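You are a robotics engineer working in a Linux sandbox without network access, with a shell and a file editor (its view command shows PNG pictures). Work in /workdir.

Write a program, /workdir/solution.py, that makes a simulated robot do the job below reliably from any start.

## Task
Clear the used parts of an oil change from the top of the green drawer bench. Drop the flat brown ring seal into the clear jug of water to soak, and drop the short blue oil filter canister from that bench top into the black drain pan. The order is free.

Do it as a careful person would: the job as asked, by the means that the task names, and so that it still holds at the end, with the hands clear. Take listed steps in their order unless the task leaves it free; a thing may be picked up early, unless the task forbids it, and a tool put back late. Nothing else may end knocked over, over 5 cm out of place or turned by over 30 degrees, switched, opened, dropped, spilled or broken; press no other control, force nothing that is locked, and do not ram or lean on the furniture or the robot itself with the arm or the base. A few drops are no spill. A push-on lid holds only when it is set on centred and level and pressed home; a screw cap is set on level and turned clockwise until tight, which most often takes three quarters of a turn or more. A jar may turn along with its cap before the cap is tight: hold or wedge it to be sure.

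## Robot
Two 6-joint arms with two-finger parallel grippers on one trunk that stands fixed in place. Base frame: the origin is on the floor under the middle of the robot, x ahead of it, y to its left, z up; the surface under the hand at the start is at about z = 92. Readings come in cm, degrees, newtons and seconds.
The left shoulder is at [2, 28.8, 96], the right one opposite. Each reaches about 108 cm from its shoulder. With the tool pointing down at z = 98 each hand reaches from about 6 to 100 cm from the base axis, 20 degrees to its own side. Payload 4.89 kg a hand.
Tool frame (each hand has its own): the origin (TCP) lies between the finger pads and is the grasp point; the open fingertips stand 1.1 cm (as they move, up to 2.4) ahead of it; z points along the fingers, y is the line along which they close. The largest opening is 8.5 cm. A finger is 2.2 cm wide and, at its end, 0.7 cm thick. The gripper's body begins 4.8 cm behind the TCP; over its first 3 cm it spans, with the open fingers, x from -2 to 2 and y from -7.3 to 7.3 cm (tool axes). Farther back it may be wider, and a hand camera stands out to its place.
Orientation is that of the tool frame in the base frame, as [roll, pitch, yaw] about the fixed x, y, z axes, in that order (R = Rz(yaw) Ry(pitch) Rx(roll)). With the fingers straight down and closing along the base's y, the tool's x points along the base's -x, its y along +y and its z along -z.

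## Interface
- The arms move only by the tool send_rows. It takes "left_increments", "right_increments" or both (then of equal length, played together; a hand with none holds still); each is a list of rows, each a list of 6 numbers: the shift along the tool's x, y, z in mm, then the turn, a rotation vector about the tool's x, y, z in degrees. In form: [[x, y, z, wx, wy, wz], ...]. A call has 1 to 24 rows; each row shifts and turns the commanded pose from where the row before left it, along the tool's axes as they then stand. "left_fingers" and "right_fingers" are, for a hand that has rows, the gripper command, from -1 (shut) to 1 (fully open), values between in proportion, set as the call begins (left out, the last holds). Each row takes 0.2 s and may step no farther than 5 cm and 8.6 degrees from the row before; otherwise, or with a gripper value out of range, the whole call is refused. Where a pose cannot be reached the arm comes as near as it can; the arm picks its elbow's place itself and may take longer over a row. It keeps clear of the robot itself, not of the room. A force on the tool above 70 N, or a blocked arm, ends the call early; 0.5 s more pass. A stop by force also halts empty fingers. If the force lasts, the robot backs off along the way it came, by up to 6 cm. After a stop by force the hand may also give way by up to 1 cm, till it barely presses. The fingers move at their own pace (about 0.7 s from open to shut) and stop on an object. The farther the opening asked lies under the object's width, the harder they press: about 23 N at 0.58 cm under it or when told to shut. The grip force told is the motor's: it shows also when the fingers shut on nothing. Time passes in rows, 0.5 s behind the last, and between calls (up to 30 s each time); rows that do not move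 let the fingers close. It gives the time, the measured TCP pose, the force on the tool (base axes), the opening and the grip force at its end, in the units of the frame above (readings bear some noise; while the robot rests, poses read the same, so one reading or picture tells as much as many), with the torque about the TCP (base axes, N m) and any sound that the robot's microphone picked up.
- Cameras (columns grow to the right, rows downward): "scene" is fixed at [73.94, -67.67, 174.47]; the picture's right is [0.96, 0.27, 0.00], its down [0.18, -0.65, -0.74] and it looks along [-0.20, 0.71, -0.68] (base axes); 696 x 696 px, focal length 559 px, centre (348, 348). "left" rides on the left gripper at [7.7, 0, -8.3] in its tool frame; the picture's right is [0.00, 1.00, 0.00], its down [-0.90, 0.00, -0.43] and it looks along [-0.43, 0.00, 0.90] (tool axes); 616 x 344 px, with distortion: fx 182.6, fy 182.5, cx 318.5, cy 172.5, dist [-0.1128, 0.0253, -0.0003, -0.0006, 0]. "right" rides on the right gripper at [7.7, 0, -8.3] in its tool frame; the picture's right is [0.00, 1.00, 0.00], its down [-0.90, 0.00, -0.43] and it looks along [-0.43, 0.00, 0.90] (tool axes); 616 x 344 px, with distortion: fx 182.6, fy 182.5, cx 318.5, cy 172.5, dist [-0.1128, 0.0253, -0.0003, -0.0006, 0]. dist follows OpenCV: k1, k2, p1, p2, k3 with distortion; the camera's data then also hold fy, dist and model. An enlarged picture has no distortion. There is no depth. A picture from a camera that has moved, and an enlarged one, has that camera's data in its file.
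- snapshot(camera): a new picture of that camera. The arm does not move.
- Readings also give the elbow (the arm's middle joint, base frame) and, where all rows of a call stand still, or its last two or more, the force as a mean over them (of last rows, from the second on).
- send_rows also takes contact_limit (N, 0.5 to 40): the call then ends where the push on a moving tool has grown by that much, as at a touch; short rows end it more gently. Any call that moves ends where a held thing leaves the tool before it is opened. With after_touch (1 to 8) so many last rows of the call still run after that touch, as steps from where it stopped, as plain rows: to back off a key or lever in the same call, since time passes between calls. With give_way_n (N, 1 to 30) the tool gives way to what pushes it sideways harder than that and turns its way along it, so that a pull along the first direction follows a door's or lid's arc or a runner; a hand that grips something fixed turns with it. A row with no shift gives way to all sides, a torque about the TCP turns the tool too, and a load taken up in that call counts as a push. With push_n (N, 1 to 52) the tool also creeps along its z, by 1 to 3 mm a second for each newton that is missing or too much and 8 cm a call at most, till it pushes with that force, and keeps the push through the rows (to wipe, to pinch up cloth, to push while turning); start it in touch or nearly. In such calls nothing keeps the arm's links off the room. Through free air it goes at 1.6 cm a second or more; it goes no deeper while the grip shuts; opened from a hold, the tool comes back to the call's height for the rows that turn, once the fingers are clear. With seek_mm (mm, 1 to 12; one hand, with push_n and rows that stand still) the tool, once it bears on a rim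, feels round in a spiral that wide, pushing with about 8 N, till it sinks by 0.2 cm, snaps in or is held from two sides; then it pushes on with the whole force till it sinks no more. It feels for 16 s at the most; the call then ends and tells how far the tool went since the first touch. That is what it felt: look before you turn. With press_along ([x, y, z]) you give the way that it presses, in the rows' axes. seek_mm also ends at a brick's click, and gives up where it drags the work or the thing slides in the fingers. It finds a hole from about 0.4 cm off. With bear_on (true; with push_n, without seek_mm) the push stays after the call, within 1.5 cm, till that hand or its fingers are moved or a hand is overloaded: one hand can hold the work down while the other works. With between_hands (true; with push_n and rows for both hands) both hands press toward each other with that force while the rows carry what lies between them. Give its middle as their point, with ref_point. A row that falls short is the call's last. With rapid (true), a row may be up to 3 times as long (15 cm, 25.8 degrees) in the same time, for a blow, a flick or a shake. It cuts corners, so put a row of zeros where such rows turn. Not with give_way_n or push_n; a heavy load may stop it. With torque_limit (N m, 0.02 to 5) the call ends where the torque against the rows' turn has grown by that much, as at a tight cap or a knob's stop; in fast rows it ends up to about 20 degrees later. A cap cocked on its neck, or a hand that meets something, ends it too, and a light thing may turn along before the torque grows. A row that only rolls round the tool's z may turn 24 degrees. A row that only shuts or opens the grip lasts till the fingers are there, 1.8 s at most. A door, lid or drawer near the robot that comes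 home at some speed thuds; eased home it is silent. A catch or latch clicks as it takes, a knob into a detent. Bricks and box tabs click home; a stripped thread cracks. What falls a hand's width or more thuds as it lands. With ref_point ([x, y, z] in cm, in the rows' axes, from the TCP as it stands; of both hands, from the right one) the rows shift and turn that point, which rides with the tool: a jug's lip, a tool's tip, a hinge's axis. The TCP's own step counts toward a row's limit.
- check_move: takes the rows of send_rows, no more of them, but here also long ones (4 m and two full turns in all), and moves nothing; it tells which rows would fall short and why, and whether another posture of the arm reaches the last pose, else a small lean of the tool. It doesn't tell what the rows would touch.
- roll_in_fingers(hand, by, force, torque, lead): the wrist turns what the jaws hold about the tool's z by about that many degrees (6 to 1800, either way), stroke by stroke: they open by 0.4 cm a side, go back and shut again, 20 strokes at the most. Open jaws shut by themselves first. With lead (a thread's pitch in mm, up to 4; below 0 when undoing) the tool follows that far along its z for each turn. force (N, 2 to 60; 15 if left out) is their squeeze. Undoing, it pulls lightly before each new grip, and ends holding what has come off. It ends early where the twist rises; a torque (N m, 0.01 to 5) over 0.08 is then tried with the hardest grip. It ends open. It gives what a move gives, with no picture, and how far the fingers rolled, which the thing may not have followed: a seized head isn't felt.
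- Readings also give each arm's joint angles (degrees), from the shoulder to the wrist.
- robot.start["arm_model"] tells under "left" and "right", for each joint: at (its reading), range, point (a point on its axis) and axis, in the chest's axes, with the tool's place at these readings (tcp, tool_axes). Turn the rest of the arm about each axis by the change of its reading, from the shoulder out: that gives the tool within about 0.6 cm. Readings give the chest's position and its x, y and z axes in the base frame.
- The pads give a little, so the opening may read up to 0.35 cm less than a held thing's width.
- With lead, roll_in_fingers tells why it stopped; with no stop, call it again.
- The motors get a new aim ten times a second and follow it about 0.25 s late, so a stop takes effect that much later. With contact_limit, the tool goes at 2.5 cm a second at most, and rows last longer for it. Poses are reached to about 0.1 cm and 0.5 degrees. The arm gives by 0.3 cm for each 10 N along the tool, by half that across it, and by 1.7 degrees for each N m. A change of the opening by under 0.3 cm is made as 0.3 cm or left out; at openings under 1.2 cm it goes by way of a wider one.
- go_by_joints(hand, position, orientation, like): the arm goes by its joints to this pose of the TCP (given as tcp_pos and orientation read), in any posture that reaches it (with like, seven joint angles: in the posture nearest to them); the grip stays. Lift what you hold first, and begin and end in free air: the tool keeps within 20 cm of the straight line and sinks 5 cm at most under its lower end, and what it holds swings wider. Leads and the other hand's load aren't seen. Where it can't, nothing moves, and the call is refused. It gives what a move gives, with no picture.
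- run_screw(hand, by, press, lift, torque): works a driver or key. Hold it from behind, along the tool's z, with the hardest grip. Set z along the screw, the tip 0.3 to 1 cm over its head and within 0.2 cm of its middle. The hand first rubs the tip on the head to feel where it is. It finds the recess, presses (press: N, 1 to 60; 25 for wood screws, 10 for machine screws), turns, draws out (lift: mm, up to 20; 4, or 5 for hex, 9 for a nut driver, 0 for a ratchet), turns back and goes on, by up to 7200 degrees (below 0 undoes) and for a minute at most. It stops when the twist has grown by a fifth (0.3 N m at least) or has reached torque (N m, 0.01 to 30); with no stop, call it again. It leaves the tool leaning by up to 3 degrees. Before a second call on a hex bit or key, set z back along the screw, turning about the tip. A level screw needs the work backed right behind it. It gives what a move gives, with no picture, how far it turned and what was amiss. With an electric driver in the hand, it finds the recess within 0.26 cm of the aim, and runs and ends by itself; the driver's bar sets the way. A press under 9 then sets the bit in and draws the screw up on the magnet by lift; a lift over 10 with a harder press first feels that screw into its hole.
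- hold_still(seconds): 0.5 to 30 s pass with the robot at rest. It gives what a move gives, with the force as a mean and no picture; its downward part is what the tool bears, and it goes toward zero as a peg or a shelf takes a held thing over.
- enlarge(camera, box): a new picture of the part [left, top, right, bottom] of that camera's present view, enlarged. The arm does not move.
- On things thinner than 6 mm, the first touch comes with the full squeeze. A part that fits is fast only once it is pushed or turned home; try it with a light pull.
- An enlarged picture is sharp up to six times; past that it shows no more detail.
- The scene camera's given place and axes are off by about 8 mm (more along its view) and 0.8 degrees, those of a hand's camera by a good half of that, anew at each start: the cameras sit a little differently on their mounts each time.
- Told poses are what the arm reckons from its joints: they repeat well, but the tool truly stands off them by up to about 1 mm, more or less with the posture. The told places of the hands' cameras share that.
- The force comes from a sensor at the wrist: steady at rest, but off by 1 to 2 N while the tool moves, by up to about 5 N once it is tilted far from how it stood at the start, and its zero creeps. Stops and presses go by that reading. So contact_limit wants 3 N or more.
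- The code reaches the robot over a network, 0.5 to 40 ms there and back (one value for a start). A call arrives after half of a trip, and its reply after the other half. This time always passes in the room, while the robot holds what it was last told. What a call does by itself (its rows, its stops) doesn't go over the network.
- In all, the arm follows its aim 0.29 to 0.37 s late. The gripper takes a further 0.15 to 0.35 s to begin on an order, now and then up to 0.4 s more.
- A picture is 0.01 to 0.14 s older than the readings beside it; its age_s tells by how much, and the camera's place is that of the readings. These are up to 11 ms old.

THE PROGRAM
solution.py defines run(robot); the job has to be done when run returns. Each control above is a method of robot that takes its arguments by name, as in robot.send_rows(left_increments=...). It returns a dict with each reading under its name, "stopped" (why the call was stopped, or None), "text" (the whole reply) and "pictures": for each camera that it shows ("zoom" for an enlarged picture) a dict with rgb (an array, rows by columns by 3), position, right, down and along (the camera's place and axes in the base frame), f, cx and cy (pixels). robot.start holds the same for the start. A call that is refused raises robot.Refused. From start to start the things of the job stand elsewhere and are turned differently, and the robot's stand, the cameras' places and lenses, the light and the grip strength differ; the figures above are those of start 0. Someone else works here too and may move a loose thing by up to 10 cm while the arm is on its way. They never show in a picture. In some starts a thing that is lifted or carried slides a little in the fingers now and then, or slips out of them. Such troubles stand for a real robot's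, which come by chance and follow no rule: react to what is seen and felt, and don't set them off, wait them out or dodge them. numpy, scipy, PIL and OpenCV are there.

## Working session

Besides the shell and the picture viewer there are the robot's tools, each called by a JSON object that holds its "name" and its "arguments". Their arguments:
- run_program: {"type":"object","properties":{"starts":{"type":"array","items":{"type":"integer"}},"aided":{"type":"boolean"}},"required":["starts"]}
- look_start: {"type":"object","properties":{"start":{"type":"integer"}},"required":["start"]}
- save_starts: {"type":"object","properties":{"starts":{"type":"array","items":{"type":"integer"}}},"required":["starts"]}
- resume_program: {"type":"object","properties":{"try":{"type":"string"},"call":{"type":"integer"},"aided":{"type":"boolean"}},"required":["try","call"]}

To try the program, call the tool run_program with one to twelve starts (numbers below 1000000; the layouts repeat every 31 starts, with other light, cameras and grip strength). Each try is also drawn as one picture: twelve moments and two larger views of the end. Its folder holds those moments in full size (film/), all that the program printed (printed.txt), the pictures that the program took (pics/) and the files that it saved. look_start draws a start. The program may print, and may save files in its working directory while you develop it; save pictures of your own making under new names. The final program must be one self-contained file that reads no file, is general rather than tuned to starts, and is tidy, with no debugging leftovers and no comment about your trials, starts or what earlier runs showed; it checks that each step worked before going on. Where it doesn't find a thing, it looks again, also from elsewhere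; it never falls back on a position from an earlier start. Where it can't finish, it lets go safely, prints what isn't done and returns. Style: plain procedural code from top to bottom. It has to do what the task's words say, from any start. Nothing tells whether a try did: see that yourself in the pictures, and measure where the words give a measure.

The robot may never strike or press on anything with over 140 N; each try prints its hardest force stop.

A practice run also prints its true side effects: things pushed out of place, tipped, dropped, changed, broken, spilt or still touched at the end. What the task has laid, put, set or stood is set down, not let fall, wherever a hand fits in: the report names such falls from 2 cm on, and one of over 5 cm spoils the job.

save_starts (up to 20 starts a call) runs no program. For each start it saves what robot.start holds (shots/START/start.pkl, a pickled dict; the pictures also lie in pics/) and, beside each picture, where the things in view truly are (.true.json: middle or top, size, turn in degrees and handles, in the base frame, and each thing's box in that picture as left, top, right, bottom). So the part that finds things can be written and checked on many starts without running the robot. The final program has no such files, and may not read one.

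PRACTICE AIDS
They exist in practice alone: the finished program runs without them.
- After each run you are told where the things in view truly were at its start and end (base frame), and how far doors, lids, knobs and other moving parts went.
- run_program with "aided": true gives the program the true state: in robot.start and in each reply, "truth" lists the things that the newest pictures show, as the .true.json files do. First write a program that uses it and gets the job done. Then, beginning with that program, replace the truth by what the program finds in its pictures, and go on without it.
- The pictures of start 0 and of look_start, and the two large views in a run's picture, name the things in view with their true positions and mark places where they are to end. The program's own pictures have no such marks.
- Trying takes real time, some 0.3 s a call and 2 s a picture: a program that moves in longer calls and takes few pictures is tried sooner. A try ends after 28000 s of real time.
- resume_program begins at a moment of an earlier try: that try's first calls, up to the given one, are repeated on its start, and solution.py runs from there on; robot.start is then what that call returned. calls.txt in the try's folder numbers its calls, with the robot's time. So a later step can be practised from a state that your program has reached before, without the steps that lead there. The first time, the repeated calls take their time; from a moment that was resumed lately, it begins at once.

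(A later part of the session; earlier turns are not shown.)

```bash
cd /workdir/dev; ls; cat build.py; wc -l p*.py tail*.py; cat p1_head.py p2_state.py p3_plan.py
```

```text
a.png
b.png
build.py
common.py
geo.py
mot.py
o0
o1
p1_head.py
p2_state.py
p3_plan.py
p4_see.py
p5_move.py
p6_find.py
p7_job.py
see0.pkl
see1.pkl
sheet0.png
sheet1.png
sheet2.png
sheet3.png
t_cal.py
t_col.py
t_feas.py
t_handle.py
t_over.py
t_plan.py
t_plan2.py
t_plan3.py
t_rep.py
t_see.py
t_show.py
t_v.py
t_v2.py
t_wall.py
t_wet.py
tail_hard.py
tail_log.py
votes.pkl
worlds.pkl
import sys
src=''.join(open('/workdir/dev/'+f).read() for f in ('p1_head.py','p2_state.py','p3_plan.py','p4_see.py','p5_move.py','p6_find.py','p7_job.py'))
if __name__=='__main__':
    if len(sys.argv)>1: src+=''.join(open('/workdir/dev/'+f).read() for f in sys.argv[1:])
    open('/workdir/solution.py','w').write(src); print(len(src.splitlines()),'lines')
   23 p1_head.py
   18 p2_state.py
  157 p3_plan.py
  258 p4_see.py
  105 p5_move.py
  101 p6_find.py
  233 p7_job.py
   18 tail_hard.py
   61 tail_log.py
  974 total
"""Drop the ring seal into the jug of water and the blue oil filter into the drain pan.

Lengths are in cm and angles in degrees, all in the base frame. A hand's pose is
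[x, y, z, yaw, tilt, roll]: with all angles zero the fingers point down and the hand's camera
is on the robot's side; tilt turns about the line along which the fingers close.
"""
from itertools import product

import cv2
import numpy as np
from scipy import ndimage
from scipy.spatial.transform import Rotation

BENCH_Z = 92.0
HANDS = ("left", "right")
SIDE = {"left": 1, "right": -1}
UP = np.array([0.0, 0.0, 1.0])

VESSEL = {"filter": "pan", "seal": "jug"}
# For each part: the openings between which the fingers hold it, and the opening to come at it with.
GRIP_WIDTHS = {"filter": (6.5, 8.1), "seal": (3.0, 4.8)}
APPROACH_OPENING = {"filter": 8.5, "seal": 6.6}

class Setback(Exception):
    """A step did not work; the job goes on from a new look at the bench."""


def pose_of(job, hand):
    """The hand's measured pose, with the yaw counted on from where it last stood."""
    reading = job["reading"]
    axes = Rotation.from_euler("xyz", reading[hand + "_orientation"], degrees=True).as_matrix()
    yaw, roll, tilt = Rotation.from_matrix(axes * [-1, 1, -1]).as_euler("ZXY", degrees=True)
    yaw += 360 * round((job["yaw"][hand] - yaw) / 360)
    return np.array([*reading[hand + "_tcp_pos"], yaw, -tilt, roll])


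def hand_balls(job, hand):
    """The gripper as it now stands, with what it holds."""
    return np.concatenate([gripper_balls(job["reading"][hand + "_grip_width"]), job["load"][hand]])


# ---------------------------------------------------------------- the arm and what it may touch

UPPER_ARM, FOREARM, WRIST_ASIDE, WRIST_LINK, TOOL_LENGTH = 42.5, 39.2, 13.4, 10.0, 24.2
OPEN = 8.5
# The radius and height of the room that each thing takes up.
BULK = {"filter": (3.8, 9.4), "pan": (12.5, 7.6), "jug": (6.5, 14.5), "bottle": (6.8, 22.0),
        "capped can": (3.3, 23.5), "white canister": (4.0, 11.5), "green can": (3.3, 25.5), "piston": (4.1, 6.4)}
JUG_HANDLE = 10.3


def tool_axes(poses):
    """Rotation matrices of the tool for one pose or many."""
    poses = np.asarray(poses, float)
    angles = np.stack([poses[..., 3], poses[..., 5], -poses[..., 4]], -1)
    return Rotation.from_euler("ZXY", angles, degrees=True).as_matrix() * [-1, 1, -1]


def tip_ahead(opening):
    """How far the fingertips stand ahead of the TCP at this opening."""
    return float(np.interp(opening, [0, 2.1, 4.25, 5.5, 6.85, OPEN], [2.4, 2.4, 2.25, 2.0, 1.7, 1.1]))


def gripper_balls(opening):
    """The gripper as balls [x, y, z, radius] in the tool frame."""
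    half, tip = opening / 2, tip_ahead(opening)
    balls = [[0, 0, z, 4.1] for z in (-11, -14, -17.5, -21)] + [[0, 0, -25.7, 4.3], [0, 0, -8.2, 2.2]]
    balls += [[8.4, 0, -9.4, 2.0], [5.5, 0, -10.5, 1.5]]
    balls += [[-4.4, 0, -9.2, 2.3], [-4.4, 0, -11.8, 2.3], [-4.0, 0, -16.3, 1.3]]
    for side in (-1, 1):
        for x in (-0.65, 0.65):
            balls += [[x, side * (half + y), tip - z, radius]
                      for y, z, radius in ((0.35, 0.45, 0.5), (0.6, 1.5, 0.7), (0.7, 2.8, 0.8), (2.1, 5.2, 1.1))]
            balls += [[x, side * (3.7 + 0.65 * half), tip - 7.4, 1.1], [x, side * (5.3 + 0.28 * half), tip - 9.6, 1.1]]
        balls += [[0, side * (half + 1.1), tip - 4.1, 1.4], [0, side * (0.6 * half + 0.9), tip - 6.5, 2.0]]
    return np.array(balls)


def arm_balls(base, hand, poses, tool_balls):
    """Balls that cover the arm at each pose, and how far the arm stays from its limits (cm)."""
    side, axes = SIDE[hand], tool_axes(poses)
    wrist = poses[:, :3] - TOOL_LENGTH * axes[:, :, 2]
    out = wrist - base
    span = np.hypot(out[:, 0], out[:, 1])
    heading = np.arctan2(out[:, 1], out[:, 0]) + side * np.arcsin(np.minimum(WRIST_ASIDE / span, 1))
    ahead = np.stack([np.cos(heading), np.sin(heading), 0 * heading], -1)
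    inward = side * np.cross(ahead, UP)
    link = np.cross(axes[:, :, 2], -side * inward)
    link /= np.linalg.norm(link, axis=1, keepdims=True)
    cuff = wrist - WRIST_LINK * link - WRIST_ASIDE * inward
    along, rise = ((cuff - base) * ahead).sum(1), cuff[:, 2] - base[2]
    stretch = np.hypot(along, rise)
    bend = np.arccos(np.clip((stretch**2 - UPPER_ARM**2 - FOREARM**2) / (2 * UPPER_ARM * FOREARM), -1, 1))
    lean = np.arctan2(along, rise) - np.arctan2(FOREARM * np.sin(bend), UPPER_ARM + FOREARM * np.cos(bend))
    elbow = base + UPPER_ARM * (np.sin(lean)[:, None] * ahead + np.cos(lean)[:, None] * UP)
    twist = np.degrees(np.arctan2((axes[:, :, 1] * link).sum(1), (axes[:, :, 0] * link).sum(1))) % 360 - 180
    twist += 360 * np.round((poses[:, 3] - np.degrees(heading) - twist) / 360)
    slack = np.minimum.reduce([UPPER_ARM + FOREARM - 0.5 - stretch, stretch - 22, span - WRIST_ASIDE - 8,
                               (171 - np.abs(twist)) / 2])
    links = [(base + (elbow - base) * t + 13.8 * inward, 5.3) for t in (0.6, 0.75, 0.9)]
    links += [(elbow + t * inward, 6.0) for t in (2.5, 8.5, 14.5)]
    links += [(elbow + (cuff - elbow) * t + 0.7 * inward, 4.2) for t in np.linspace(0.12, 0.9, 8)]
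    links += [(cuff + t * inward, 4.4) for t in (-1.5, 2.5, 6.5, 10)]
    links += [(wrist - t * link, 4.4) for t in (0, 4, 8, 11.5)]
    centres = poses[:, None, :3] + np.einsum("nij,mj->nmi", axes, tool_balls[:, :3])
    centres = np.concatenate([centres, np.stack([centre for centre, _ in links], 1)], 1)
    return centres.astype(np.float32), np.r_[tool_balls[:, 3], [radius for _, radius in links]], slack


def obstacles(job):
    """Upright tubes around all that stands on the bench: (name, place, inner radius, outer radius, height)."""
    for name, fit in [*job["things"].items(), *job["clutter"]]:
        if name != "seal":
            outer, top = (6.0, 7.6) if fit["lie"] is not None else BULK[name]
            yield name, fit["at"].astype(np.float32), 9.7 if name == "pan" else -99, outer, top


def corner_distance(beside, above):
    """The signed distance to a solid, from how far a point is beside it and above it."""
    return np.sqrt(np.maximum(beside, 0)**2 + np.maximum(above, 0)**2) + np.minimum(np.maximum(beside, above), 0)


def room_left(job, hand, poses, tool_balls, ignore=()):
    """For each pose: the gap to the nearest thing or the wall, and the slack to the arm's limits."""
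    centres, radii, slack = arm_balls(job["base"][hand], hand, np.atleast_2d(poses), tool_balls)
    x, y, height = centres[..., 0], centres[..., 1], centres[..., 2] - np.float32(BENCH_Z)
    normal, offset = job["wall"]
    hung = np.interp(height, [6, 8, 28, 31], [0, 1.2, 1.2, 4.0])
    gap = offset - x * normal[0] - y * normal[1] - hung
    gap = np.minimum(gap, height + 3.0)
    gap = (gap - radii).min(1)
    for name, place, inner, outer, top in obstacles(job):
        if name not in ignore:
            distance = np.sqrt((x - place[0])**2 + (y - place[1])**2)
            beside, above = np.maximum(distance - outer, inner - distance), height - top
            gap = np.minimum(gap, (corner_distance(beside, above) - radii).min(1))
            if name == "jug":
                # The clear handle may point any way, so its circle is shunned but not barred.
                handle = (corner_distance(distance - JUG_HANDLE, above) - radii).min(1)
                gap = np.minimum(gap, np.maximum(handle, 1.1 + 0.1 * handle))
    return gap, slack


def unease(gap, slack):
    """A cost that grows as a pose comes near to things or to the arm's limits."""
    return (np.maximum(4.0 - gap, 0)**2 + 60 * np.maximum(1.0 - gap, 0)
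            + np.maximum(2.0 - slack, 0)**2 + 200 * np.maximum(-slack, 0))


def travel(steps):
    """The length of steps between poses, with turns counted as the way of the hand's rim."""
    return np.sqrt((steps[..., :3]**2).sum(-1) + ((0.2 * steps[..., 3:])**2).sum(-1))


def dense(path, step):
    """Poses along a path, a step or less apart."""
    legs = [np.linspace(a, b, int(travel(b - a) / step) + 1, endpoint=False) for a, b in zip(path, path[1:])]
    return np.concatenate([*legs, path[-1:]])


def plan_path(job, hand, start, goal, tool_balls, carried=()):
    """A roomy way from start to goal over three waypoints: (poses, smallest gap, cost)."""
    random = np.random.default_rng(0)
    anchors = np.array([start, (start + goal) / 2, goal])
    spread = np.tile([7.0, 7.0, 5.0, 14.0, 0.0 if carried else 8.0, 0.0], (3, 1))
    tries = []
    for height in (0, 11, 15, 20, 25, 30, 35):
        for back in (0, 0.6, 1.2):
            via = anchors.copy()
            via[:, 2] = np.maximum(via[:, 2], BENCH_Z + height)
            inward = job["base"][hand][:2] - via[:, :2]
            far = np.linalg.norm(inward, axis=1, keepdims=True)
            via[:, :2] += inward / far * (far > 70) * back * (via[:, 2:3] - anchors[:, 2:3])
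            tries.append(via)
    for short in (12, 17, 22):
        foot = goal + (start - goal) * min(short / max(apart(start, goal), 1), 1)
        tries.append([start, np.r_[foot[:2], start[2], foot[3:]], np.r_[foot[:2], goal[2], foot[3:]]])
    tries = np.array(tries)
    share = (np.arange(12)[:, None] + 0.5) / 12
    for _ in range(6):
        tries[..., 2] = np.maximum(tries[..., 2], min(start[2] + 1.5, goal[2]))
        paths = np.concatenate([np.tile(start, (len(tries), 1, 1)), tries, np.tile(goal, (len(tries), 1, 1))], 1)
        steps = np.diff(paths, axis=1)
        poses = paths[:, :-1, None] + steps[:, :, None] * share
        cost = unease(*room_left(job, hand, poses.reshape(-1, 6), tool_balls, carried)).reshape(poses.shape[:3])
        lengths = travel(steps)
        # An empty hand keeps high; a part is kept low, so that it cannot fall far.
        level = 0.3 * (poses[..., 2] - start[2]).clip(0) if carried else 0.1 * (BENCH_Z + 20 - poses[..., 2]).clip(0)
        cost = ((1 + level + 2 * cost).mean(2) * lengths).sum(1) + 5 * cost.max((1, 2))
        order = np.argsort(cost)[:6]
        path, least = paths[order[0]], cost[order[0]]
        moved = spread * random.normal(size=(60, 3, 6)) * (random.random((60, 3, 1)) < 0.5)
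        tries = np.concatenate([tries[order], np.tile(tries[order], (10, 1, 1)) + moved])
        spread *= 0.75
    gap, slack = room_left(job, hand, dense(path, 1.0), tool_balls, carried)
    return path, (gap.min() if slack.min() > -0.3 else -np.inf), least
```

```bash
cd /workdir/dev; cat p4_see.py p5_move.py
```

```text
# ---------------------------------------------------------------- seeing

# Round things by their colour and their profile, as (height, radius) pairs.
SHAPES = {
    "seal": ("brown", [(0, 2.05), (0.7, 2.05)]),
    "filter": ("blue", [(0, 3.78), (0.5, 3.78), (0.6, 3.55), (8.3, 3.55), (9.4, 2.8)]),
    "pan": ("black", [(0, 10.0), (7.6, 12.1)]),
    "jug": ("water", [(0.4, 4.7), (5.7, 5.1)]),
    "bottle": ("red", [(19.6, 1.7), (22, 1.7)]),
    "capped can": ("black", [(19, 3.0), (23.5, 3.0)]),
    "white canister": ("white", [(0, 3.7), (10, 3.7), (11, 3)]),
    "green can": ("green and white", [(0, 3.1), (25.5, 3.1)]),
    "piston": ("grey", [(0, 4.0), (6.4, 4.0)]),
}


def project(view, points):
    """Pixel places of points in a picture; far outside it for points behind the camera."""
    local = (np.asarray(points, np.float32) - view["position"].astype(np.float32)) @ np.array(
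        [view["right"], view["down"], view["along"]], np.float32).T
    depth = np.maximum(local[..., 2], 0.01)
    x, y = np.clip(local[..., 0] / depth, -9, 9), np.clip(local[..., 1] / depth, -9, 9)
    if "dist" in view:
        k1, k2, p1, p2, k3 = (float(value) for value in view["dist"])
        r2 = x * x + y * y
        gain = 1 + r2 * (k1 + r2 * (k2 + r2 * k3))
        x, y = (x * gain + 2 * p1 * x * y + p2 * (r2 + 2 * x * x),
                y * gain + p1 * (r2 + 2 * y * y) + 2 * p2 * x * y)
    return np.stack([view["cx"] + view["f"] * x, view["cy"] + view.get("fy", view["f"]) * y], -1)


def sample(view, image, points):
    """What an image of this view holds at a table of points; 0 outside it."""
    pixels = np.clip(project(view, points) - 0.5, -9, 9999).astype(np.float32)
    return cv2.remap(image, pixels, None, cv2.INTER_LINEAR)


def bench_grid(xs, ys):
    """Points of the bench's plane, a row for each x and a column for each y."""
    x, y = np.meshgrid(xs, ys, indexing="ij")
    return np.dstack([x, y, np.full(x.shape, BENCH_Z)])


def ramp(values, zero, one):
    return np.clip((values - zero) / (one - zero), 0, 1)


def add_colours(view):
    """Rate each pixel for each colour, measured against the bench so that the light drops out."""
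    rgb = cv2.GaussianBlur(view["rgb"].astype(np.float32), (0, 0), 0.7)
    logs = np.log(rgb + 8)
    tones = np.dstack([logs.mean(2), logs[..., 0] - logs[..., 1], logs[..., 2] - logs[..., 1]])
    unclipped = ramp(rgb.max(2), 252, 246)
    table = sample(view, np.dstack([tones, unclipped]), bench_grid(np.arange(35, 100, 0.5), np.arange(-60, 65, 0.5)))
    table = table.reshape(-1, 4)
    table = table[(table[:, 0] > 4) & (np.abs(table[:, 1] + 0.05) < 0.15) & (np.abs(table[:, 2] + 0.1) < 0.2)]
    if len(table) < 50:
        table = np.array([[5.3, -0.05, -0.11, 1.0]])
    level = np.percentile(table[:, 0], 65)
    usable = table[(table[:, 0] > level - 0.35) & (table[:, 3] > 0.9)]
    cast = np.median(usable[:, 1:3] if len(usable) else table[:, 1:3], 0)
    light, red, blue = np.moveaxis(tones - np.r_[level, cast].astype(np.float32), 2, 0)
    dull = ramp(np.maximum(np.abs(red), np.abs(blue)), 0.25, 0.15)
    view["colours"] = colours = {
        "bench": ramp(np.abs(red), 0.12, 0.08) * ramp(blue, -0.12, -0.07) * ramp(blue, 0.2, 0.15) * ramp(light, -0.7, -0.45),
        "bare": ramp(np.abs(red), 0.03, 0.02) * ramp(blue, -0.08, -0.05) * ramp(blue, 0.016, 0.008)
        * ramp(light, -0.7, -0.45) * unclipped,
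        "brown": ramp(red - blue, 0.08, 0.36) * ramp(red, 0.05, 0.15) * ramp(blue, -0.4, -0.25),
        "wet brown": ramp(red, 0.0, 0.1) * ramp(blue, -0.4, -0.25),
        "blue": ramp(blue, 0.12, 0.4) * ramp(red, 0, -0.15),
        "red": ramp(red, 0.6, 1.1),
        "green": ramp(red, -0.25, -0.5) * ramp(blue, -0.15, -0.35),
        "black": ramp(light, -0.5, -0.9) * dull * ramp(blue, -0.09, -0.03),
        "white": ramp(red, 0.005, 0.025) * ramp(blue, 0, 0.03) * ramp(light, -0.4, -0.1) * dull,
        "grey": ramp(blue, 0, 0.03) * ramp(red, -0.035, -0.02) * ramp(light, 0.1, 0) * ramp(light, -1.2, -0.9)
        * dull * unclipped,
        "water": ramp(blue - red, 0.03, 0.07) * ramp(red, -0.008, -0.025) * ramp(light, -0.7, -0.45) * dull,
    }
    colours["green and white"] = np.maximum(colours["green"], colours["white"])


def hide_balls(view, centres, radii):
    """Mark the pixels that the robot covers."""
    turn = np.linspace(0, 2 * np.pi, 12, endpoint=False)[:, None]
    for centre, radius in zip(centres, radii):
        ray = centre - view["position"]
        if ray @ view["along"] > radius + 0.5:
            across = np.cross(ray, view["down"])
            across /= np.linalg.norm(across)
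            rim = centre + radius * (np.cos(turn) * across + np.sin(turn) * np.cross(across, ray / np.linalg.norm(ray)))
            cv2.fillConvexPoly(view["clear"], np.clip(project(view, rim), -3000, 3000).astype(np.int32), 0)


def shoot(job, camera, aim=None):
    """A picture with the robot's present posture; with aim, a second one enlarged about that place."""
    pictures = [job["robot"].snapshot(camera=camera)["pictures"][camera]]
    if aim is not None:
        height, width = pictures[0]["rgb"].shape[:2]
        half = np.array([width / height, 1]) * min(0.3 * height, 15 * pictures[0]["f"] / np.linalg.norm(aim - pictures[0]["position"]))
        middle = np.clip(project(pictures[0], aim), half, [width, height] - half)
        box = [int(edge) for edge in (*(middle - half), *(middle + half))]
        pictures.append(job["robot"].enlarge(camera=camera, box=box)["pictures"]["zoom"])
    poses = {hand: pose_of(job, hand) for hand in HANDS}
    arms = {hand: arm_balls(job["base"][hand], hand, poses[hand][None], hand_balls(job, hand)) for hand in HANDS}
    return [dict(picture, camera=camera, pose=poses.get(camera), arms=arms) for picture in pictures]


def make_view(job, shot):
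    """A shot with its camera's place corrected, its colours rated and the robot masked out."""
    camera = shot["camera"]
    view = dict(shot, weight=0.4 if camera == "scene" else 1.0, clear=np.ones(shot["rgb"].shape[:2], np.float32))
    if camera in HANDS:
        view["position"] = shot["position"] - tool_axes(shot["pose"]) @ job["camera error"][camera]
    add_colours(view)
    for hand, (centres, radii, _) in shot["arms"].items():
        hide_balls(view, centres[0], radii + (0.2 if camera == hand else 1.0))
    return view


def pad_offset(shot):
    """How far the open finger pads appear from where they are in a hand's shot, in the tool frame."""
    tip, edges, outward = tip_ahead(OPEN), [], []
    for y in (-OPEN / 2, OPEN / 2):
        edges += [[x, y, tip] for x in np.linspace(-0.8, 0.8, 8)]
        edges += [[-1.1, y, tip - z] for z in np.linspace(0.4, 2.4, 8)]
        outward += [[0, -np.sign(y), 0]] * 8 + [[-0.8, -0.6 * np.sign(y), 0]] * 8
    grey = np.sqrt(cv2.GaussianBlur(shot["rgb"].astype(np.float32).mean(2), (0, 0), 0.7) + 20)
    axes, offset = tool_axes(shot["pose"]), np.zeros(3)
    for step in (0.14, 0.03):
        shifts = offset + step * (np.indices((17, 17, 17)).reshape(3, -1).T - 8)
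        outer, inner = (sample(shot, grey, (shifts[:, None] + edges + band * np.array(outward)) @ axes.T + shot["pose"][:3])
                        for band in (0.04 + step, -0.04 - step))
        offset = shifts[(outer - inner).mean(1).argmax()]
    return offset


def calibrate(job, hand, shots):
    """Correct a hand's camera by the pad offset on which most of its shots agree."""
    job["pad offsets"][hand] += [pad_offset(shot) for shot in shots]
    offsets = np.array(job["pad offsets"][hand])
    discord = np.minimum(np.linalg.norm(offsets[:, None] - offsets, axis=2), 0.4).sum(1)
    job["camera error"][hand] = offsets[np.argmin(discord + 0.02 * np.linalg.norm(offsets, axis=1))]


def solid(name, lie=None):
    """Points on a thing's surface about its middle on the bench; lie is its heading if on its side."""
    profile = np.array(SHAPES[name][1], float)
    turn = np.linspace(0, 2 * np.pi, 32, endpoint=False)
    points = np.concatenate([np.stack([r * np.cos(turn), r * np.sin(turn), 0 * turn + z], 1) for z, r in profile])
    if lie is not None:
        points[:, 2] -= profile[-1, 0] / 2
        points = Rotation.from_euler("yz", [90, lie], degrees=True).apply(points) + [0, 0, profile[:, 1].max() - 0.1]
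    return points


def outline(view, points, count):
    """Evenly spread points of a convex solid's outline in this view, and the outward direction at each."""
    rays = points - view["position"]
    middle = rays.mean(0) / np.linalg.norm(rays.mean(0))
    across = np.cross(middle, view["down"])
    flat = rays @ np.array([across, np.cross(middle, across)]).T / np.maximum(rays @ middle, 0.1)[:, None]
    hull = cv2.convexHull(flat.astype(np.float32), returnPoints=False).ravel()
    hull = np.r_[hull, hull[0]]
    way = np.r_[0, np.cumsum(np.linalg.norm(np.diff(flat[hull], axis=0), axis=1))]
    stops = (np.arange(count) + 0.5) * way[-1] / count
    rim = np.stack([np.interp(stops, way, points[hull, axis]) for axis in range(3)], 1)
    outward = np.cross(np.roll(rim, -1, 0) - np.roll(rim, 1, 0), rim - view["position"])
    outward *= np.sign((outward * (rim - points.mean(0))).sum(1, keepdims=True))
    return rim, outward / np.maximum(np.linalg.norm(outward, axis=1, keepdims=True), 1e-9)


def match(views, name, points, places, band):
    """Score some nearby places of a thing; also give the largest share of its outline in one view.

    A whole outline counts for much more than parts of one, and bare bench inside it counts against.
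    """
    middle = places.mean(0)
    score, doubt, best = np.zeros((3, len(places)))
    for view in views:
        if (middle + points.mean(0) - view["position"]) @ view["along"] < 4:
            continue
        rim, outward = outline(view, points + middle, 40)
        image = np.dstack([view["colours"][SHAPES[name][0]], view["clear"], view["colours"]["bare"]])
        inner, outer = (sample(view, image, (places - middle)[:, None] + rim + side * band * outward) for side in (-1, 1))
        share = np.maximum((inner[..., 1] * outer[..., 1] * (inner[..., 0] - outer[..., 0])).mean(1), 0)
        score += view["weight"] * share**3
        doubt += view["weight"]**2 * np.maximum((inner[..., 1] * inner[..., 2]).mean(1) - 0.25, 0)
        best = np.maximum(best, share)
    return score * np.exp(-3 * doubt), best


def settle_on(views, name, place, lie=None):
    """Refine a rough place. The fit's share is that of the view which shows the thing best."""
    points, size = solid(name, lie), SHAPES[name][1][0][1]
    offsets = np.c_[np.indices((13, 13)).reshape(2, -1).T - 6, np.zeros(169)]
    fit = {"at": place, "lie": lie}
    for step, band in ((0.4, min(0.9, size / 4)), (0.1, size / 10)):
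        places = fit["at"] + step * offsets
        score, share = match(views, name, points, places, band)
        weights = np.maximum(score - 0.85 * score.max(), 0) + 1e-12
        fit["at"] = weights @ places / weights.sum()
        fit.setdefault("score", score.max())
        fit.setdefault("share", share[score.argmax()])
    return fit


def score_of(fit):
    return fit["score"]


def apart(first, second):
    """The level distance between two places."""
    return float(np.hypot(*(first[:2] - second[:2])))


def candidates(job, views, name, count, near=None, reach=13, lie=None):
    """The best fits of a thing on the bench, or within reach of a place, best first."""
    step, size = (0.6, 0.5) if SHAPES[name][1][0][1] < 2.5 else (1.2, 1.2)
    low, high = (job["bench"].min(0), job["bench"].max(0)) if near is None else (near[:2] - reach, near[:2] + reach)
    grid = bench_grid(np.arange(low[0], high[0], step), np.arange(low[1], high[1], step))
    scores, tile, points = np.zeros(grid.shape[:2]), int(16 / step), solid(name, lie)
    for i in range(0, grid.shape[0], tile):
        for j in range(0, grid.shape[1], tile):
            part = grid[i:i + tile, j:j + tile]
            score = match(views, name, points, part.reshape(-1, 3), size)[0]
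            scores[i:i + tile, j:j + tile] = score.reshape(part.shape[:2])
    peaks = (scores == ndimage.maximum_filter(scores, int(8 / step) | 1)) & (scores > 0.005)
    places = grid[peaks][np.argsort(-scores[peaks])]
    places = [place for place in places if inside_bench(job, place) > 0][:count]
    return sorted((settle_on(views, name, place, lie) for place in places), key=score_of, reverse=True)


def inside_bench(job, place):
    """How far a place lies inside the bench's edge."""
    return cv2.pointPolygonTest(job["bench"], (float(place[0]), float(place[1])), True)


def find_bench(job, views):
    """The bench top's four corners, and the wall as the line along its far edge."""
    grid = bench_grid(np.arange(15, 130, 0.5), np.arange(-110, 110, 0.5))
    votes, sight = 0, 0
    for view in views:
        seen = view["weight"] * sample(view, view["clear"], grid)
        votes, sight = votes + seen * sample(view, view["colours"]["bench"], grid), sight + seen
    pale = cv2.morphologyEx((votes > np.maximum(0.55 * sight, 0.7)).astype(np.uint8), cv2.MORPH_OPEN, np.ones((7, 7)))
    labels, count = ndimage.label(pale)
    if count == 0:
        raise Setback("the bench top is not in sight")
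    top = labels == 1 + np.bincount(labels.ravel())[1:].argmax()
    job["bench"] = cv2.boxPoints(cv2.minAreaRect(grid[top][:, :2].astype(np.float32)))
    x, y = np.where(top, grid[..., 0], np.inf).min(0)[top.any(0)], grid[0, top.any(0), 1]
    half = len(y) // 2
    normal = np.array([1, -np.median((x[-half:] - x[:half]) / (y[-half:] - y[:half]))])
    normal /= np.linalg.norm(normal)
    depth = np.round(2 * grid[:, top.any(0), :2] @ normal).clip(0).astype(int)
    profile = np.bincount(depth.ravel(), (votes / np.maximum(sight, 0.5))[:, top.any(0)].ravel())
    first = int(2 * ((job["bench"] @ normal).max() - 7))
    job["wall"] = normal, (first + np.argmax(profile[first:-3] - profile[first + 3:]) + 1.5) / 2


# ---------------------------------------------------------------- moving

STILL = [0.0] * 6


def send(job, hand, rows, opening=None, **options):
    """Send one call of rows to a hand; gives the reason if the call was stopped."""
    options[hand + "_increments"] = rows
    if opening is not None:
        options[hand + "_fingers"] = 2 * opening / OPEN - 1
    job["reading"] = job["robot"].send_rows(**options)
    return job["reading"]["stopped"]


def set_fingers(job, hand, opening):
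    """Open or shut the fingers, wait for them and give the width they reached."""
    send(job, hand, [STILL] * 7, opening)
    return job["reading"][hand + "_grip_width"]


def rows_through(poses):
    """The rows that lead from each pose to the next."""
    axes = tool_axes(poses)
    shifts = 10 * np.einsum("nji,nj->ni", axes[:-1], np.diff(poses[:, :3], axis=0))
    turns = Rotation.from_matrix(axes[:-1].transpose(0, 2, 1) @ axes[1:]).as_rotvec(degrees=True)
    return np.c_[shifts, turns].tolist()


def move(job, hand, waypoints, pace=None, **options):
    """Follow waypoints at pace (cm a row), or by default the slower the less room there is.

    Gives the reason if the move was stopped.
    """
    poses = dense(np.array([pose_of(job, hand), *waypoints]), 0.5)
    if pace is None:
        gap, slack = room_left(job, hand, poses[1:], hand_balls(job, hand), [job["held"][hand]])
        pace = np.interp(np.minimum(gap, slack + 1), [1.5, 7], [0.8, 2.5 if job["held"][hand] else 3.5])
    steps = np.diff(poses, axis=0)
    spans = np.maximum(np.linalg.norm(steps[:, :3], axis=1), np.abs(steps[:, 3:]).sum(1) / 2.2) / pace
    clock = np.r_[0, np.cumsum(spans + 1e-9)]
    ends = np.linspace(0, clock[-1], int(clock[-1] / 19) + 2)
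    for begin, end in zip(ends, ends[1:]):
        eased = np.cumsum([0, 1 / 3, 2 / 3, *[1] * int(end - begin - 1), 2 / 3, 1 / 3])
        times = begin + (end - begin) * eased / eased[-1]
        leg = np.stack([np.interp(times, clock, column) for column in poses.T], 1)
        leg[0] = pose_of(job, hand)
        job["yaw"][hand] = leg[:, 3].mean()
        stopped = send(job, hand, rows_through(leg) + [STILL] * (2 if end == ends[-1] else 0), **options)
        if stopped:
            return stopped
    return None


def go(job, hand, waypoints, pace=None):
    """A move through free air that has to arrive, with whatever the hand holds still in it."""
    stopped = move(job, hand, waypoints, pace)
    check_hold(job, hand, stopped)
    if stopped:
        raise Setback(stopped)
    if travel(pose_of(job, hand) - waypoints[-1]) > 1.5:
        raise Setback(f"the {hand} hand fell short of its aim")


def check_hold(job, hand, stopped):
    """Fingers that have shut all the way have lost their part; after a stop they first get time to shut."""
    name = job["held"][hand]
    if name and (set_fingers(job, hand, 0) if stopped else job["reading"][hand + "_grip_width"]) < 0.25:
        forget_load(job, hand)
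        rise(job, hand)
        raise Setback(f"the {name} slipped out of the fingers")


def forget_load(job, hand):
    """Note that what the hand held is now somewhere under it."""
    name = job["held"][hand]
    job["things"][name]["at"] = np.r_[pose_of(job, hand)[:2], BENCH_Z]
    job["held"][hand], job["load"][hand] = None, np.zeros((0, 4))


def raised(pose, height):
    return pose + np.r_[0, 0, height, 0, 0, 0]


def rise(job, hand):
    """Lift a hand straight off what may be under it, as far as there is room."""
    poses = np.array([raised(pose_of(job, hand), height) for height in range(5)])
    gap, slack = room_left(job, hand, poses, hand_balls(job, hand), list(VESSEL))
    free = np.cumprod((gap >= min(gap[0], 1.0)) & (slack >= min(slack[0], 0.0))).sum()
    move(job, hand, [poses[free - 1]], 0.8)


def park(job, hand):
    """Bring an empty hand up and aside, and open it."""
    home = np.array([30.0, 60 * SIDE[hand], BENCH_Z + 40, 0, 0, 0])
    for _ in range(3):
        if travel(pose_of(job, hand) - home) < 1:
            break
        if pose_of(job, hand)[2] > BENCH_Z + 34 and pose_of(job, hand)[0] < 75:
            move(job, hand, [home], 3.5)
        else:
            move(job, hand, plan_path(job, hand, pose_of(job, hand), home, hand_balls(job, hand))[0][1:])
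    if job["reading"][hand + "_grip_width"] < OPEN - 0.2:
        set_fingers(job, hand, OPEN)
```

```bash
cd /workdir/dev; cat p6_find.py p7_job.py
```

```text
# ---------------------------------------------------------------- finding the things

# The least score at which a fit counts as the thing, in the order in which things are sought.
LEAST_SCORE = {"bottle": 0.3, "capped can": 0.25, "filter": 0.45, "pan": 0.3, "seal": 0.5,
               "white canister": 0.4, "piston": 0.2, "green can": 0.08}
# From where the left hand looks the bench over; the right hand mirrors it.
LOOKOUTS = np.array([[46, 38, BENCH_Z + 40, 0, 0, 0], [66, 16, BENCH_Z + 40, 0, 22, 0], [66, 44, BENCH_Z + 40, 0, 22, 0]])


def best_lie(views, place, lies):
    """The best fit of the filter on its side, among these headings."""
    return max((settle_on(views, "filter", place, lie) for lie in lies), key=score_of)


def any_lie(views, fit):
    """The filter as it stands or as it lies on its side, whichever fits better."""
    lying = best_lie(views, fit["at"], range(0, 180, 20))
    return max(fit, best_lie(views, lying["at"], lying["lie"] + np.arange(-12, 13, 4)), key=score_of)


def survey(job, number):
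    """Look the bench over with all three cameras, each time from other places, and find all on it."""
    shots = []
    for hand in HANDS:
        for lookout in LOOKOUTS + [-4 * (number % 2), (0, 6, -5)[number % 3], 0, 0, 0, 0]:
            go(job, hand, [lookout * [1, SIDE[hand], 1, 1, 1, 1]], 3.5)
            shots += shoot(job, hand)
        calibrate(job, hand, shots[-len(LOOKOUTS):])
        park(job, hand)
    views = [make_view(job, shot) for shot in shots + shoot(job, "scene")]
    find_bench(job, views)
    find_jug(job, views, sort_out(job, views))


def sort_out(job, views):
    """Find each opaque thing on the bench, no two at one place; gives the places that are taken."""
    job["things"], job["clutter"], taken = {}, [], []
    for name, least in LEAST_SCORE.items():
        count, solid_body = 4 if name == "piston" else 1, name not in ("pan", "seal")
        fits = candidates(job, views, name, count + 4)
        if name == "filter":
            fits = sorted((any_lie(views, fit) for fit in fits[:3]), key=score_of, reverse=True)
        for fit in fits:
            if count and fit["score"] > least and not (solid_body and near_any(fit["at"], taken)):
                count -= 1
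                taken += [fit["at"]] * solid_body
                if name in ("filter", "seal", "pan"):
                    job["things"][name] = fit
                else:
                    job["clutter"].append((name, fit))
    return taken


def near_any(place, others):
    return any(apart(place, other) < 6 for other in others)


def find_jug(job, views, taken):
    """The clear jug shows well only from above: look down into each likely place, and for the seal in it."""
    for guess in [fit["at"] for fit in candidates(job, views, "jug", 8) if not near_any(fit["at"], taken)][:3]:
        hand = "left" if guess[1] > 0 else "right"
        move(job, hand, [np.array([min(guess[0] + 9, job["wall"][1] - 14), guess[1], BENCH_Z + 34, 0, 22, 0])], 3.5)
        close = [make_view(job, shot) for shot in shoot(job, hand, guess + 3 * UP)]
        park(job, hand)
        fits = candidates(job, close, "jug", 2, guess)
        if fits and fits[0]["share"] > 0.6:
            job["things"]["jug"] = fits[0]
            disc = bench_grid(np.arange(-5, 5, 0.1), np.arange(-5, 5, 0.1))
            brown = sample(close[-1], close[-1]["colours"]["wet brown"], disc + [*fits[0]["at"][:2], 3])
            if 0.01 * brown[np.hypot(disc[..., 0], disc[..., 1]) < 5].sum() > 0.9:
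                job["things"]["seal"] = dict(fits[0])
            return


def look_again(job, hand, name):
    """A new fit of a thing from close by, or None if it does not show."""
    old, clutter = job["things"][name], [other["at"] for _, other in job["clutter"]]
    views = [make_view(job, shot) for shot in shoot(job, hand, old["at"] + 3 * UP) + shoot(job, "scene")]
    for fit in candidates(job, views, name, 3, old["at"], lie=old["lie"]):
        if fit["share"] > 0.4 and (name == "seal" or not near_any(fit["at"], clutter)):
            return fit
    return None


def still_there(job, hand, name, within):
    """Look at a thing again, note where it is now, and tell whether that is near its former place."""
    fit, old = look_again(job, hand, name), job["things"][name]
    if fit is None and name == "pan":
        return True  # The laden hand may hide the pan; its rim would be felt on the way down.
    if fit is None:
        raise Setback(f"the {name} is no longer where it was")
    job["things"][name] = fit
    return apart(fit["at"], old["at"]) < within


def delivered(job, name):
    """Whether the last survey showed the part inside its vessel."""
    vessel, things = VESSEL[name], job["things"]
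    return name in things and vessel in things and apart(things[name]["at"], things[vessel]["at"]) < BULK[vessel][0] - 2


# ---------------------------------------------------------------- choosing how to take and leave a part

YAWS = np.arange(-260, 261, 10)
LEAST_GAP = 0.3
UNFIT = 150
PAN_FLOOR = 0.5


def grip_table(name, fit):
    """The grips [height, yaw, tilt, roll, slant of the way in] that suit a part, and how far each figure may stray."""
    if name == "seal":
        choices, spread = ([0.1], YAWS, range(-40, 41, 10), [0]), [0, 5, 0, 0, 0]
    elif fit["lie"] is None:
        choices, spread = ([6.2, 7.0, 7.6], YAWS, range(-60, 61, 5), [0]), [0.5, 7, 6, 0, 25]
    else:
        choices = [4.2], fit["lie"] + np.arange(-360, 360, 180), range(-30, 31, 10), range(-30, 31, 15)
        spread = [0, 0, 6, 8, 10]
    return np.array([[*grip, grip[2]] for grip in product(*choices)], float), np.array(spread)


def rate_grips(job, hand, name, grips, backs):
    """For each grip: the poses at these distances back along its way in, and a cost.

    The cost favours room, and after that plain, deep grips from above.
    """
    count, balls = len(grips), gripper_balls(APPROACH_OPENING[name])
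    poses = np.c_[job["things"][name]["at"] + grips[:, :1] * UP, grips[:, 1:4]]
    if name == "seal":
        tips = np.c_[0.5 * np.sign(grips[:, 2]), np.zeros(count), np.full(count, tip_ahead(4.0))]
        poses[:, :3] -= np.einsum("nij,nj->ni", tool_axes(poses), tips)
    way_in = tool_axes(np.c_[poses[:, :4], grips[:, 4], poses[:, 5]])[:, :, 2]
    lines = poses[:, None] - np.array(backs)[:, None] * np.c_[way_in, np.zeros((count, 3))][:, None]
    cost = unease(*room_left(job, hand, lines.reshape(-1, 6), balls, [name])).reshape(count, -1)
    cost = cost.max(1) + cost.mean(1)
    if backs[-1] > 0:
        cost += 0.3 * unease(*room_left(job, hand, lines[:, -1], balls))
    cost += (2.0 if name == "seal" else 0.04) * np.abs(grips[:, 2:4]).sum(1) + 0.005 * np.abs(grips[:, 1])
    return lines, cost + 0.6 * grips[:, 0] + 0.02 * np.abs(grips[:, 4] - grips[:, 2])


def good_grips(job, hand, name):
    """A few unlike grips for this hand, each improved by trial: (cost, poses from the grip back to the standoff)."""
    table, spread = grip_table(name, job["things"][name])
    cost, random = rate_grips(job, hand, name, table, [0])[1], np.random.default_rng(0)
    for _ in range(6):
        if cost.min() > 3 * UNFIT:
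            return
        grip = table[cost.argmin()]
        cost[(np.abs(table[:, 1:4] - grip[1:4]) < [25, 17, 17]).all(1)] = np.inf
        for scale in (1.3, 1, 0.6, 0.3):
            grips = np.r_[[grip], grip + scale * spread * random.normal(size=(70, 5))].clip(table.min(0), table.max(0))
            grips[:, 4] = grips[:, 4].clip(grips[:, 2] - 45, grips[:, 2] + 45)
            lines, costs = rate_grips(job, hand, name, grips, np.linspace(0, 8.5, 5))
            grip = grips[costs.argmin()]
        yield costs.min(), lines[costs.argmin()]


def choose_lift(job, hand, name, grasp, balls):
    """The pose to which a part is first lifted, leaning away from what stands close."""
    poses = np.array([grasp + [x, y, 2, 0, 0, 0] for x, y in product((0, -1.2, 1.2), repeat=2)])
    return poses[np.argmin(unease(*room_left(job, hand, poses, balls, [name])) + 2 * travel(poses - grasp))]


def load_balls(job, name, grasp):
    """The part as balls in the frame of the tool that takes it at this pose."""
    fit = job["things"][name]
    points = (solid(name, fit["lie"])[::4] + fit["at"] - grasp[:3]) @ tool_axes(grasp)
    return np.c_[points, np.full(len(points), 0.3)]


def choose_release(job, hand, name, grasp, load, aside=False):
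    """Where to let a part go, in its vessel or aside on the bench: (cost, pose above the place, pose at it)."""
    vessel, pan = job["things"][VESSEL[name]]["at"], job["things"].get("pan")
    angles = grasp[4:]
    if aside:
        spots = [np.array(spot) for spot in product(range(42, 75, 6), range(-24, 25, 6))]
        places = [(*spot, grasp[2], 0.1 * apart(spot, grasp)) for spot in spots
                  if inside_bench(job, spot) > 10 and (pan is None or apart(spot, pan["at"]) > 18)]
        top = grasp[2] + 9
    elif name == "seal":
        places, angles, top = [(*vessel[:2], BENCH_Z + 13.8, 0)], (0, 0), BENCH_Z + 21
    else:
        offsets = [(0, 0)] + [(3.5 * np.cos(turn), 3.5 * np.sin(turn)) for turn in np.arange(8) * np.pi / 4]
        places = [(*(vessel[:2] + offset), grasp[2] + PAN_FLOOR + fall, 4 * fall + 0.3 * np.hypot(*offset))
                  for offset in offsets for fall in (0, 2.5)]
        top = grasp[2] + BULK["pan"][1] + 4
    table = np.array([[*place, yaw, *angles, cost] for *place, cost in places for yaw in YAWS[::2]])
    poses, above = table[:, :6], np.c_[table[:, :2], np.full(len(table), top), table[:, 3:6]]
    balls = np.concatenate([gripper_balls(APPROACH_OPENING[name]), load])
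    cost = (table[:, 6] + 0.02 * np.abs(poses[:, 3] - grasp[3])
            + unease(*room_left(job, hand, above, balls, [name]))
            + unease(*room_left(job, hand, poses, balls, [name] + ["jug"] * (name == "seal" and not aside))))
    return cost.min(), above[cost.argmin()], poses[cost.argmin()]


def cost_of(choice):
    return choice[0]


def choose_grasp(job, name):
    """The hand and grip with the most room for coming, taking and carrying: (hand, way to the standoff, grip)."""
    balls, choices, plans = gripper_balls(APPROACH_OPENING[name]), [], []
    for hand in HANDS:
        for coming, line in good_grips(job, hand, name):
            load = load_balls(job, name, line[0])
            leaving, above, _ = choose_release(job, hand, name, line[0], load)
            if leaving > UNFIT:
                leaving, above, _ = choose_release(job, hand, name, line[0], load, aside=True)
                leaving += UNFIT
            choices.append((coming + leaving, hand, line, np.r_[balls, load], above))
    for cost, hand, line, laden, above in sorted(choices, key=cost_of):
        path, gap, effort = plan_path(job, hand, pose_of(job, hand), line[-1], balls)
        lifted = choose_lift(job, hand, name, line[0], laden)
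        _, carry_gap, carry_effort = plan_path(job, hand, lifted, above, laden, [name])
        if min(gap, carry_gap, *room_left(job, hand, line, balls, [name])[0]) > LEAST_GAP:
            plans.append((cost + 0.03 * (effort + carry_effort), hand, path, line[0]))
            if len(plans) == 4:
                break
    if not plans:
        raise Setback(f"there is no room for a hand at the {name}")
    return min(plans, key=cost_of)[1:]


# ---------------------------------------------------------------- the job

def take(job, name):
    """Pick a part up; gives the hand that holds it and the pose at which it was gripped."""
    for _ in range(4):
        hand, path, grasp = choose_grasp(job, name)
        park(job, HANDS[1 - HANDS.index(hand)])
        planned = job["things"][name]["at"]
        set_fingers(job, hand, APPROACH_OPENING[name])
        go(job, hand, path[1:])
        if still_there(job, hand, name, 1.5):
            break
    else:
        raise Setback(f"the {name} is not found twice at the same place")
    shift = np.r_[job["things"][name]["at"] - planned, 0, 0, 0]
    standoff, grasp = path[-1] + shift, grasp + shift
    try:
        if move(job, hand, [standoff, raised(grasp, 0.5 * (name == "seal"))], 0.5, contact_limit=5):
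            raise Setback(f"the hand met something on its way onto the {name}")
        if not still_there(job, hand, name, 1.0):
            raise Setback(f"the {name} is not between the fingers")
        if name == "seal":
            if not move(job, hand, [raised(grasp, -1.5)], 0.12, contact_limit=4):
                raise Setback("the fingers did not feel the bench")
            closing_drop = tip_ahead(3.8) - tip_ahead(APPROACH_OPENING[name])
            move(job, hand, [raised(pose_of(job, hand), closing_drop + 0.1)], 0.3)
        grasp = pose_of(job, hand)
        if not GRIP_WIDTHS[name][0] < set_fingers(job, hand, 0) < GRIP_WIDTHS[name][1]:
            raise Setback(f"the fingers missed the {name}")
    except Setback:
        set_fingers(job, hand, APPROACH_OPENING[name])
        move(job, hand, [standoff], 0.8)
        raise
    job["held"][hand], job["load"][hand] = name, load_balls(job, name, grasp)
    go(job, hand, [choose_lift(job, hand, name, grasp, hand_balls(job, hand))], 0.5)
    return hand, grasp


def leave(job, hand, grasp, aside=False):
    """Carry what a hand holds to its vessel, or aside to a free spot, lower it and let it go."""
    name = job["held"][hand]
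    into_jug = name == "seal" and not aside
    for _ in range(4):
        cost, above, place = choose_release(job, hand, name, grasp, job["load"][hand], aside)
        path, gap, _ = plan_path(job, hand, pose_of(job, hand), above, hand_balls(job, hand), [name])
        if cost > UNFIT or gap < 0:
            raise Setback(f"the {hand} hand has no free way with the {name}")
        go(job, hand, path[1:])
        if not aside and not still_there(job, hand, VESSEL[name], 2.0):
            continue
        if into_jug:
            above[:2] = place[:2] = job["things"]["jug"]["at"][:2]
        check_hold(job, hand, move(job, hand, [above, raised(place, -0.6)], 0.45, contact_limit=4))
        low_enough = pose_of(job, hand)[2] < place[2] + (1 if into_jug else 5)
        if low_enough and (not into_jug or still_there(job, hand, "jug", 1.5)):
            set_fingers(job, hand, OPEN if name == "filter" else 5.5)
            forget_load(job, hand)
            go(job, hand, [above], 1.0)
            return
        go(job, hand, [above], 1.0)
    raise Setback(f"the {name} could not be lowered into place")


def clear_hands(job, grasp):
    """Set down what a hand still holds, and park both hands."""
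    for hand in HANDS:
        if job["held"][hand]:
            try:
                leave(job, hand, grasp, aside=True)
            except Setback as setback:
                print("Setback:", setback)
        if job["held"][hand]:
            move(job, hand, [raised(pose_of(job, hand), grasp[2] - pose_of(job, hand)[2])], 0.45, contact_limit=4)
            set_fingers(job, hand, APPROACH_OPENING[job["held"][hand]])
            forget_load(job, hand)
        park(job, hand)


def run(robot):
    start = robot.start
    job = {"robot": robot, "reading": start, "things": {}, "clutter": [], "camera error": {}, "pad offsets": {},
           "wall": (np.array([1.0, 0.0]), 200.0), "yaw": dict.fromkeys(HANDS, 0.0), "held": dict.fromkeys(HANDS),
           "load": dict.fromkeys(HANDS, np.zeros((0, 4))),
           "base": {hand: np.add(start["chest position"], start["arm_model"][hand]["point"][0]) for hand in HANDS}}
    for hand in HANDS:
        job["pad offsets"][hand] = [pad_offset(dict(start["pictures"][hand], pose=pose_of(job, hand)))]
    tries, grasp = dict.fromkeys(VESSEL, 0), None
    waiting = list(VESSEL)
    for number in range(40):
        try:
            clear_hands(job, grasp)
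            survey(job, number)
            waiting = [name for name in VESSEL if not delivered(job, name)]
            name = min(waiting, key=tries.get, default=None)
            if name is None or tries[name] >= 15:
                break
            missing = [needed for needed in (name, "pan", "jug") if needed not in job["things"]]
            tries[name] += 4 if missing else 1
            if missing:
                raise Setback(f"the {missing[0]} is not in sight")
            hand, grasp = take(job, name)
            leave(job, hand, grasp)
        except (Setback, robot.Refused) as setback:
            print("Setback:", setback)
    clear_hands(job, grasp)
    for name in VESSEL:
        print(f"Not done: the {name} is not seen in the {VESSEL[name]}." if name in waiting
              else f"Done: the {name} is in the {VESSEL[name]}.")
```

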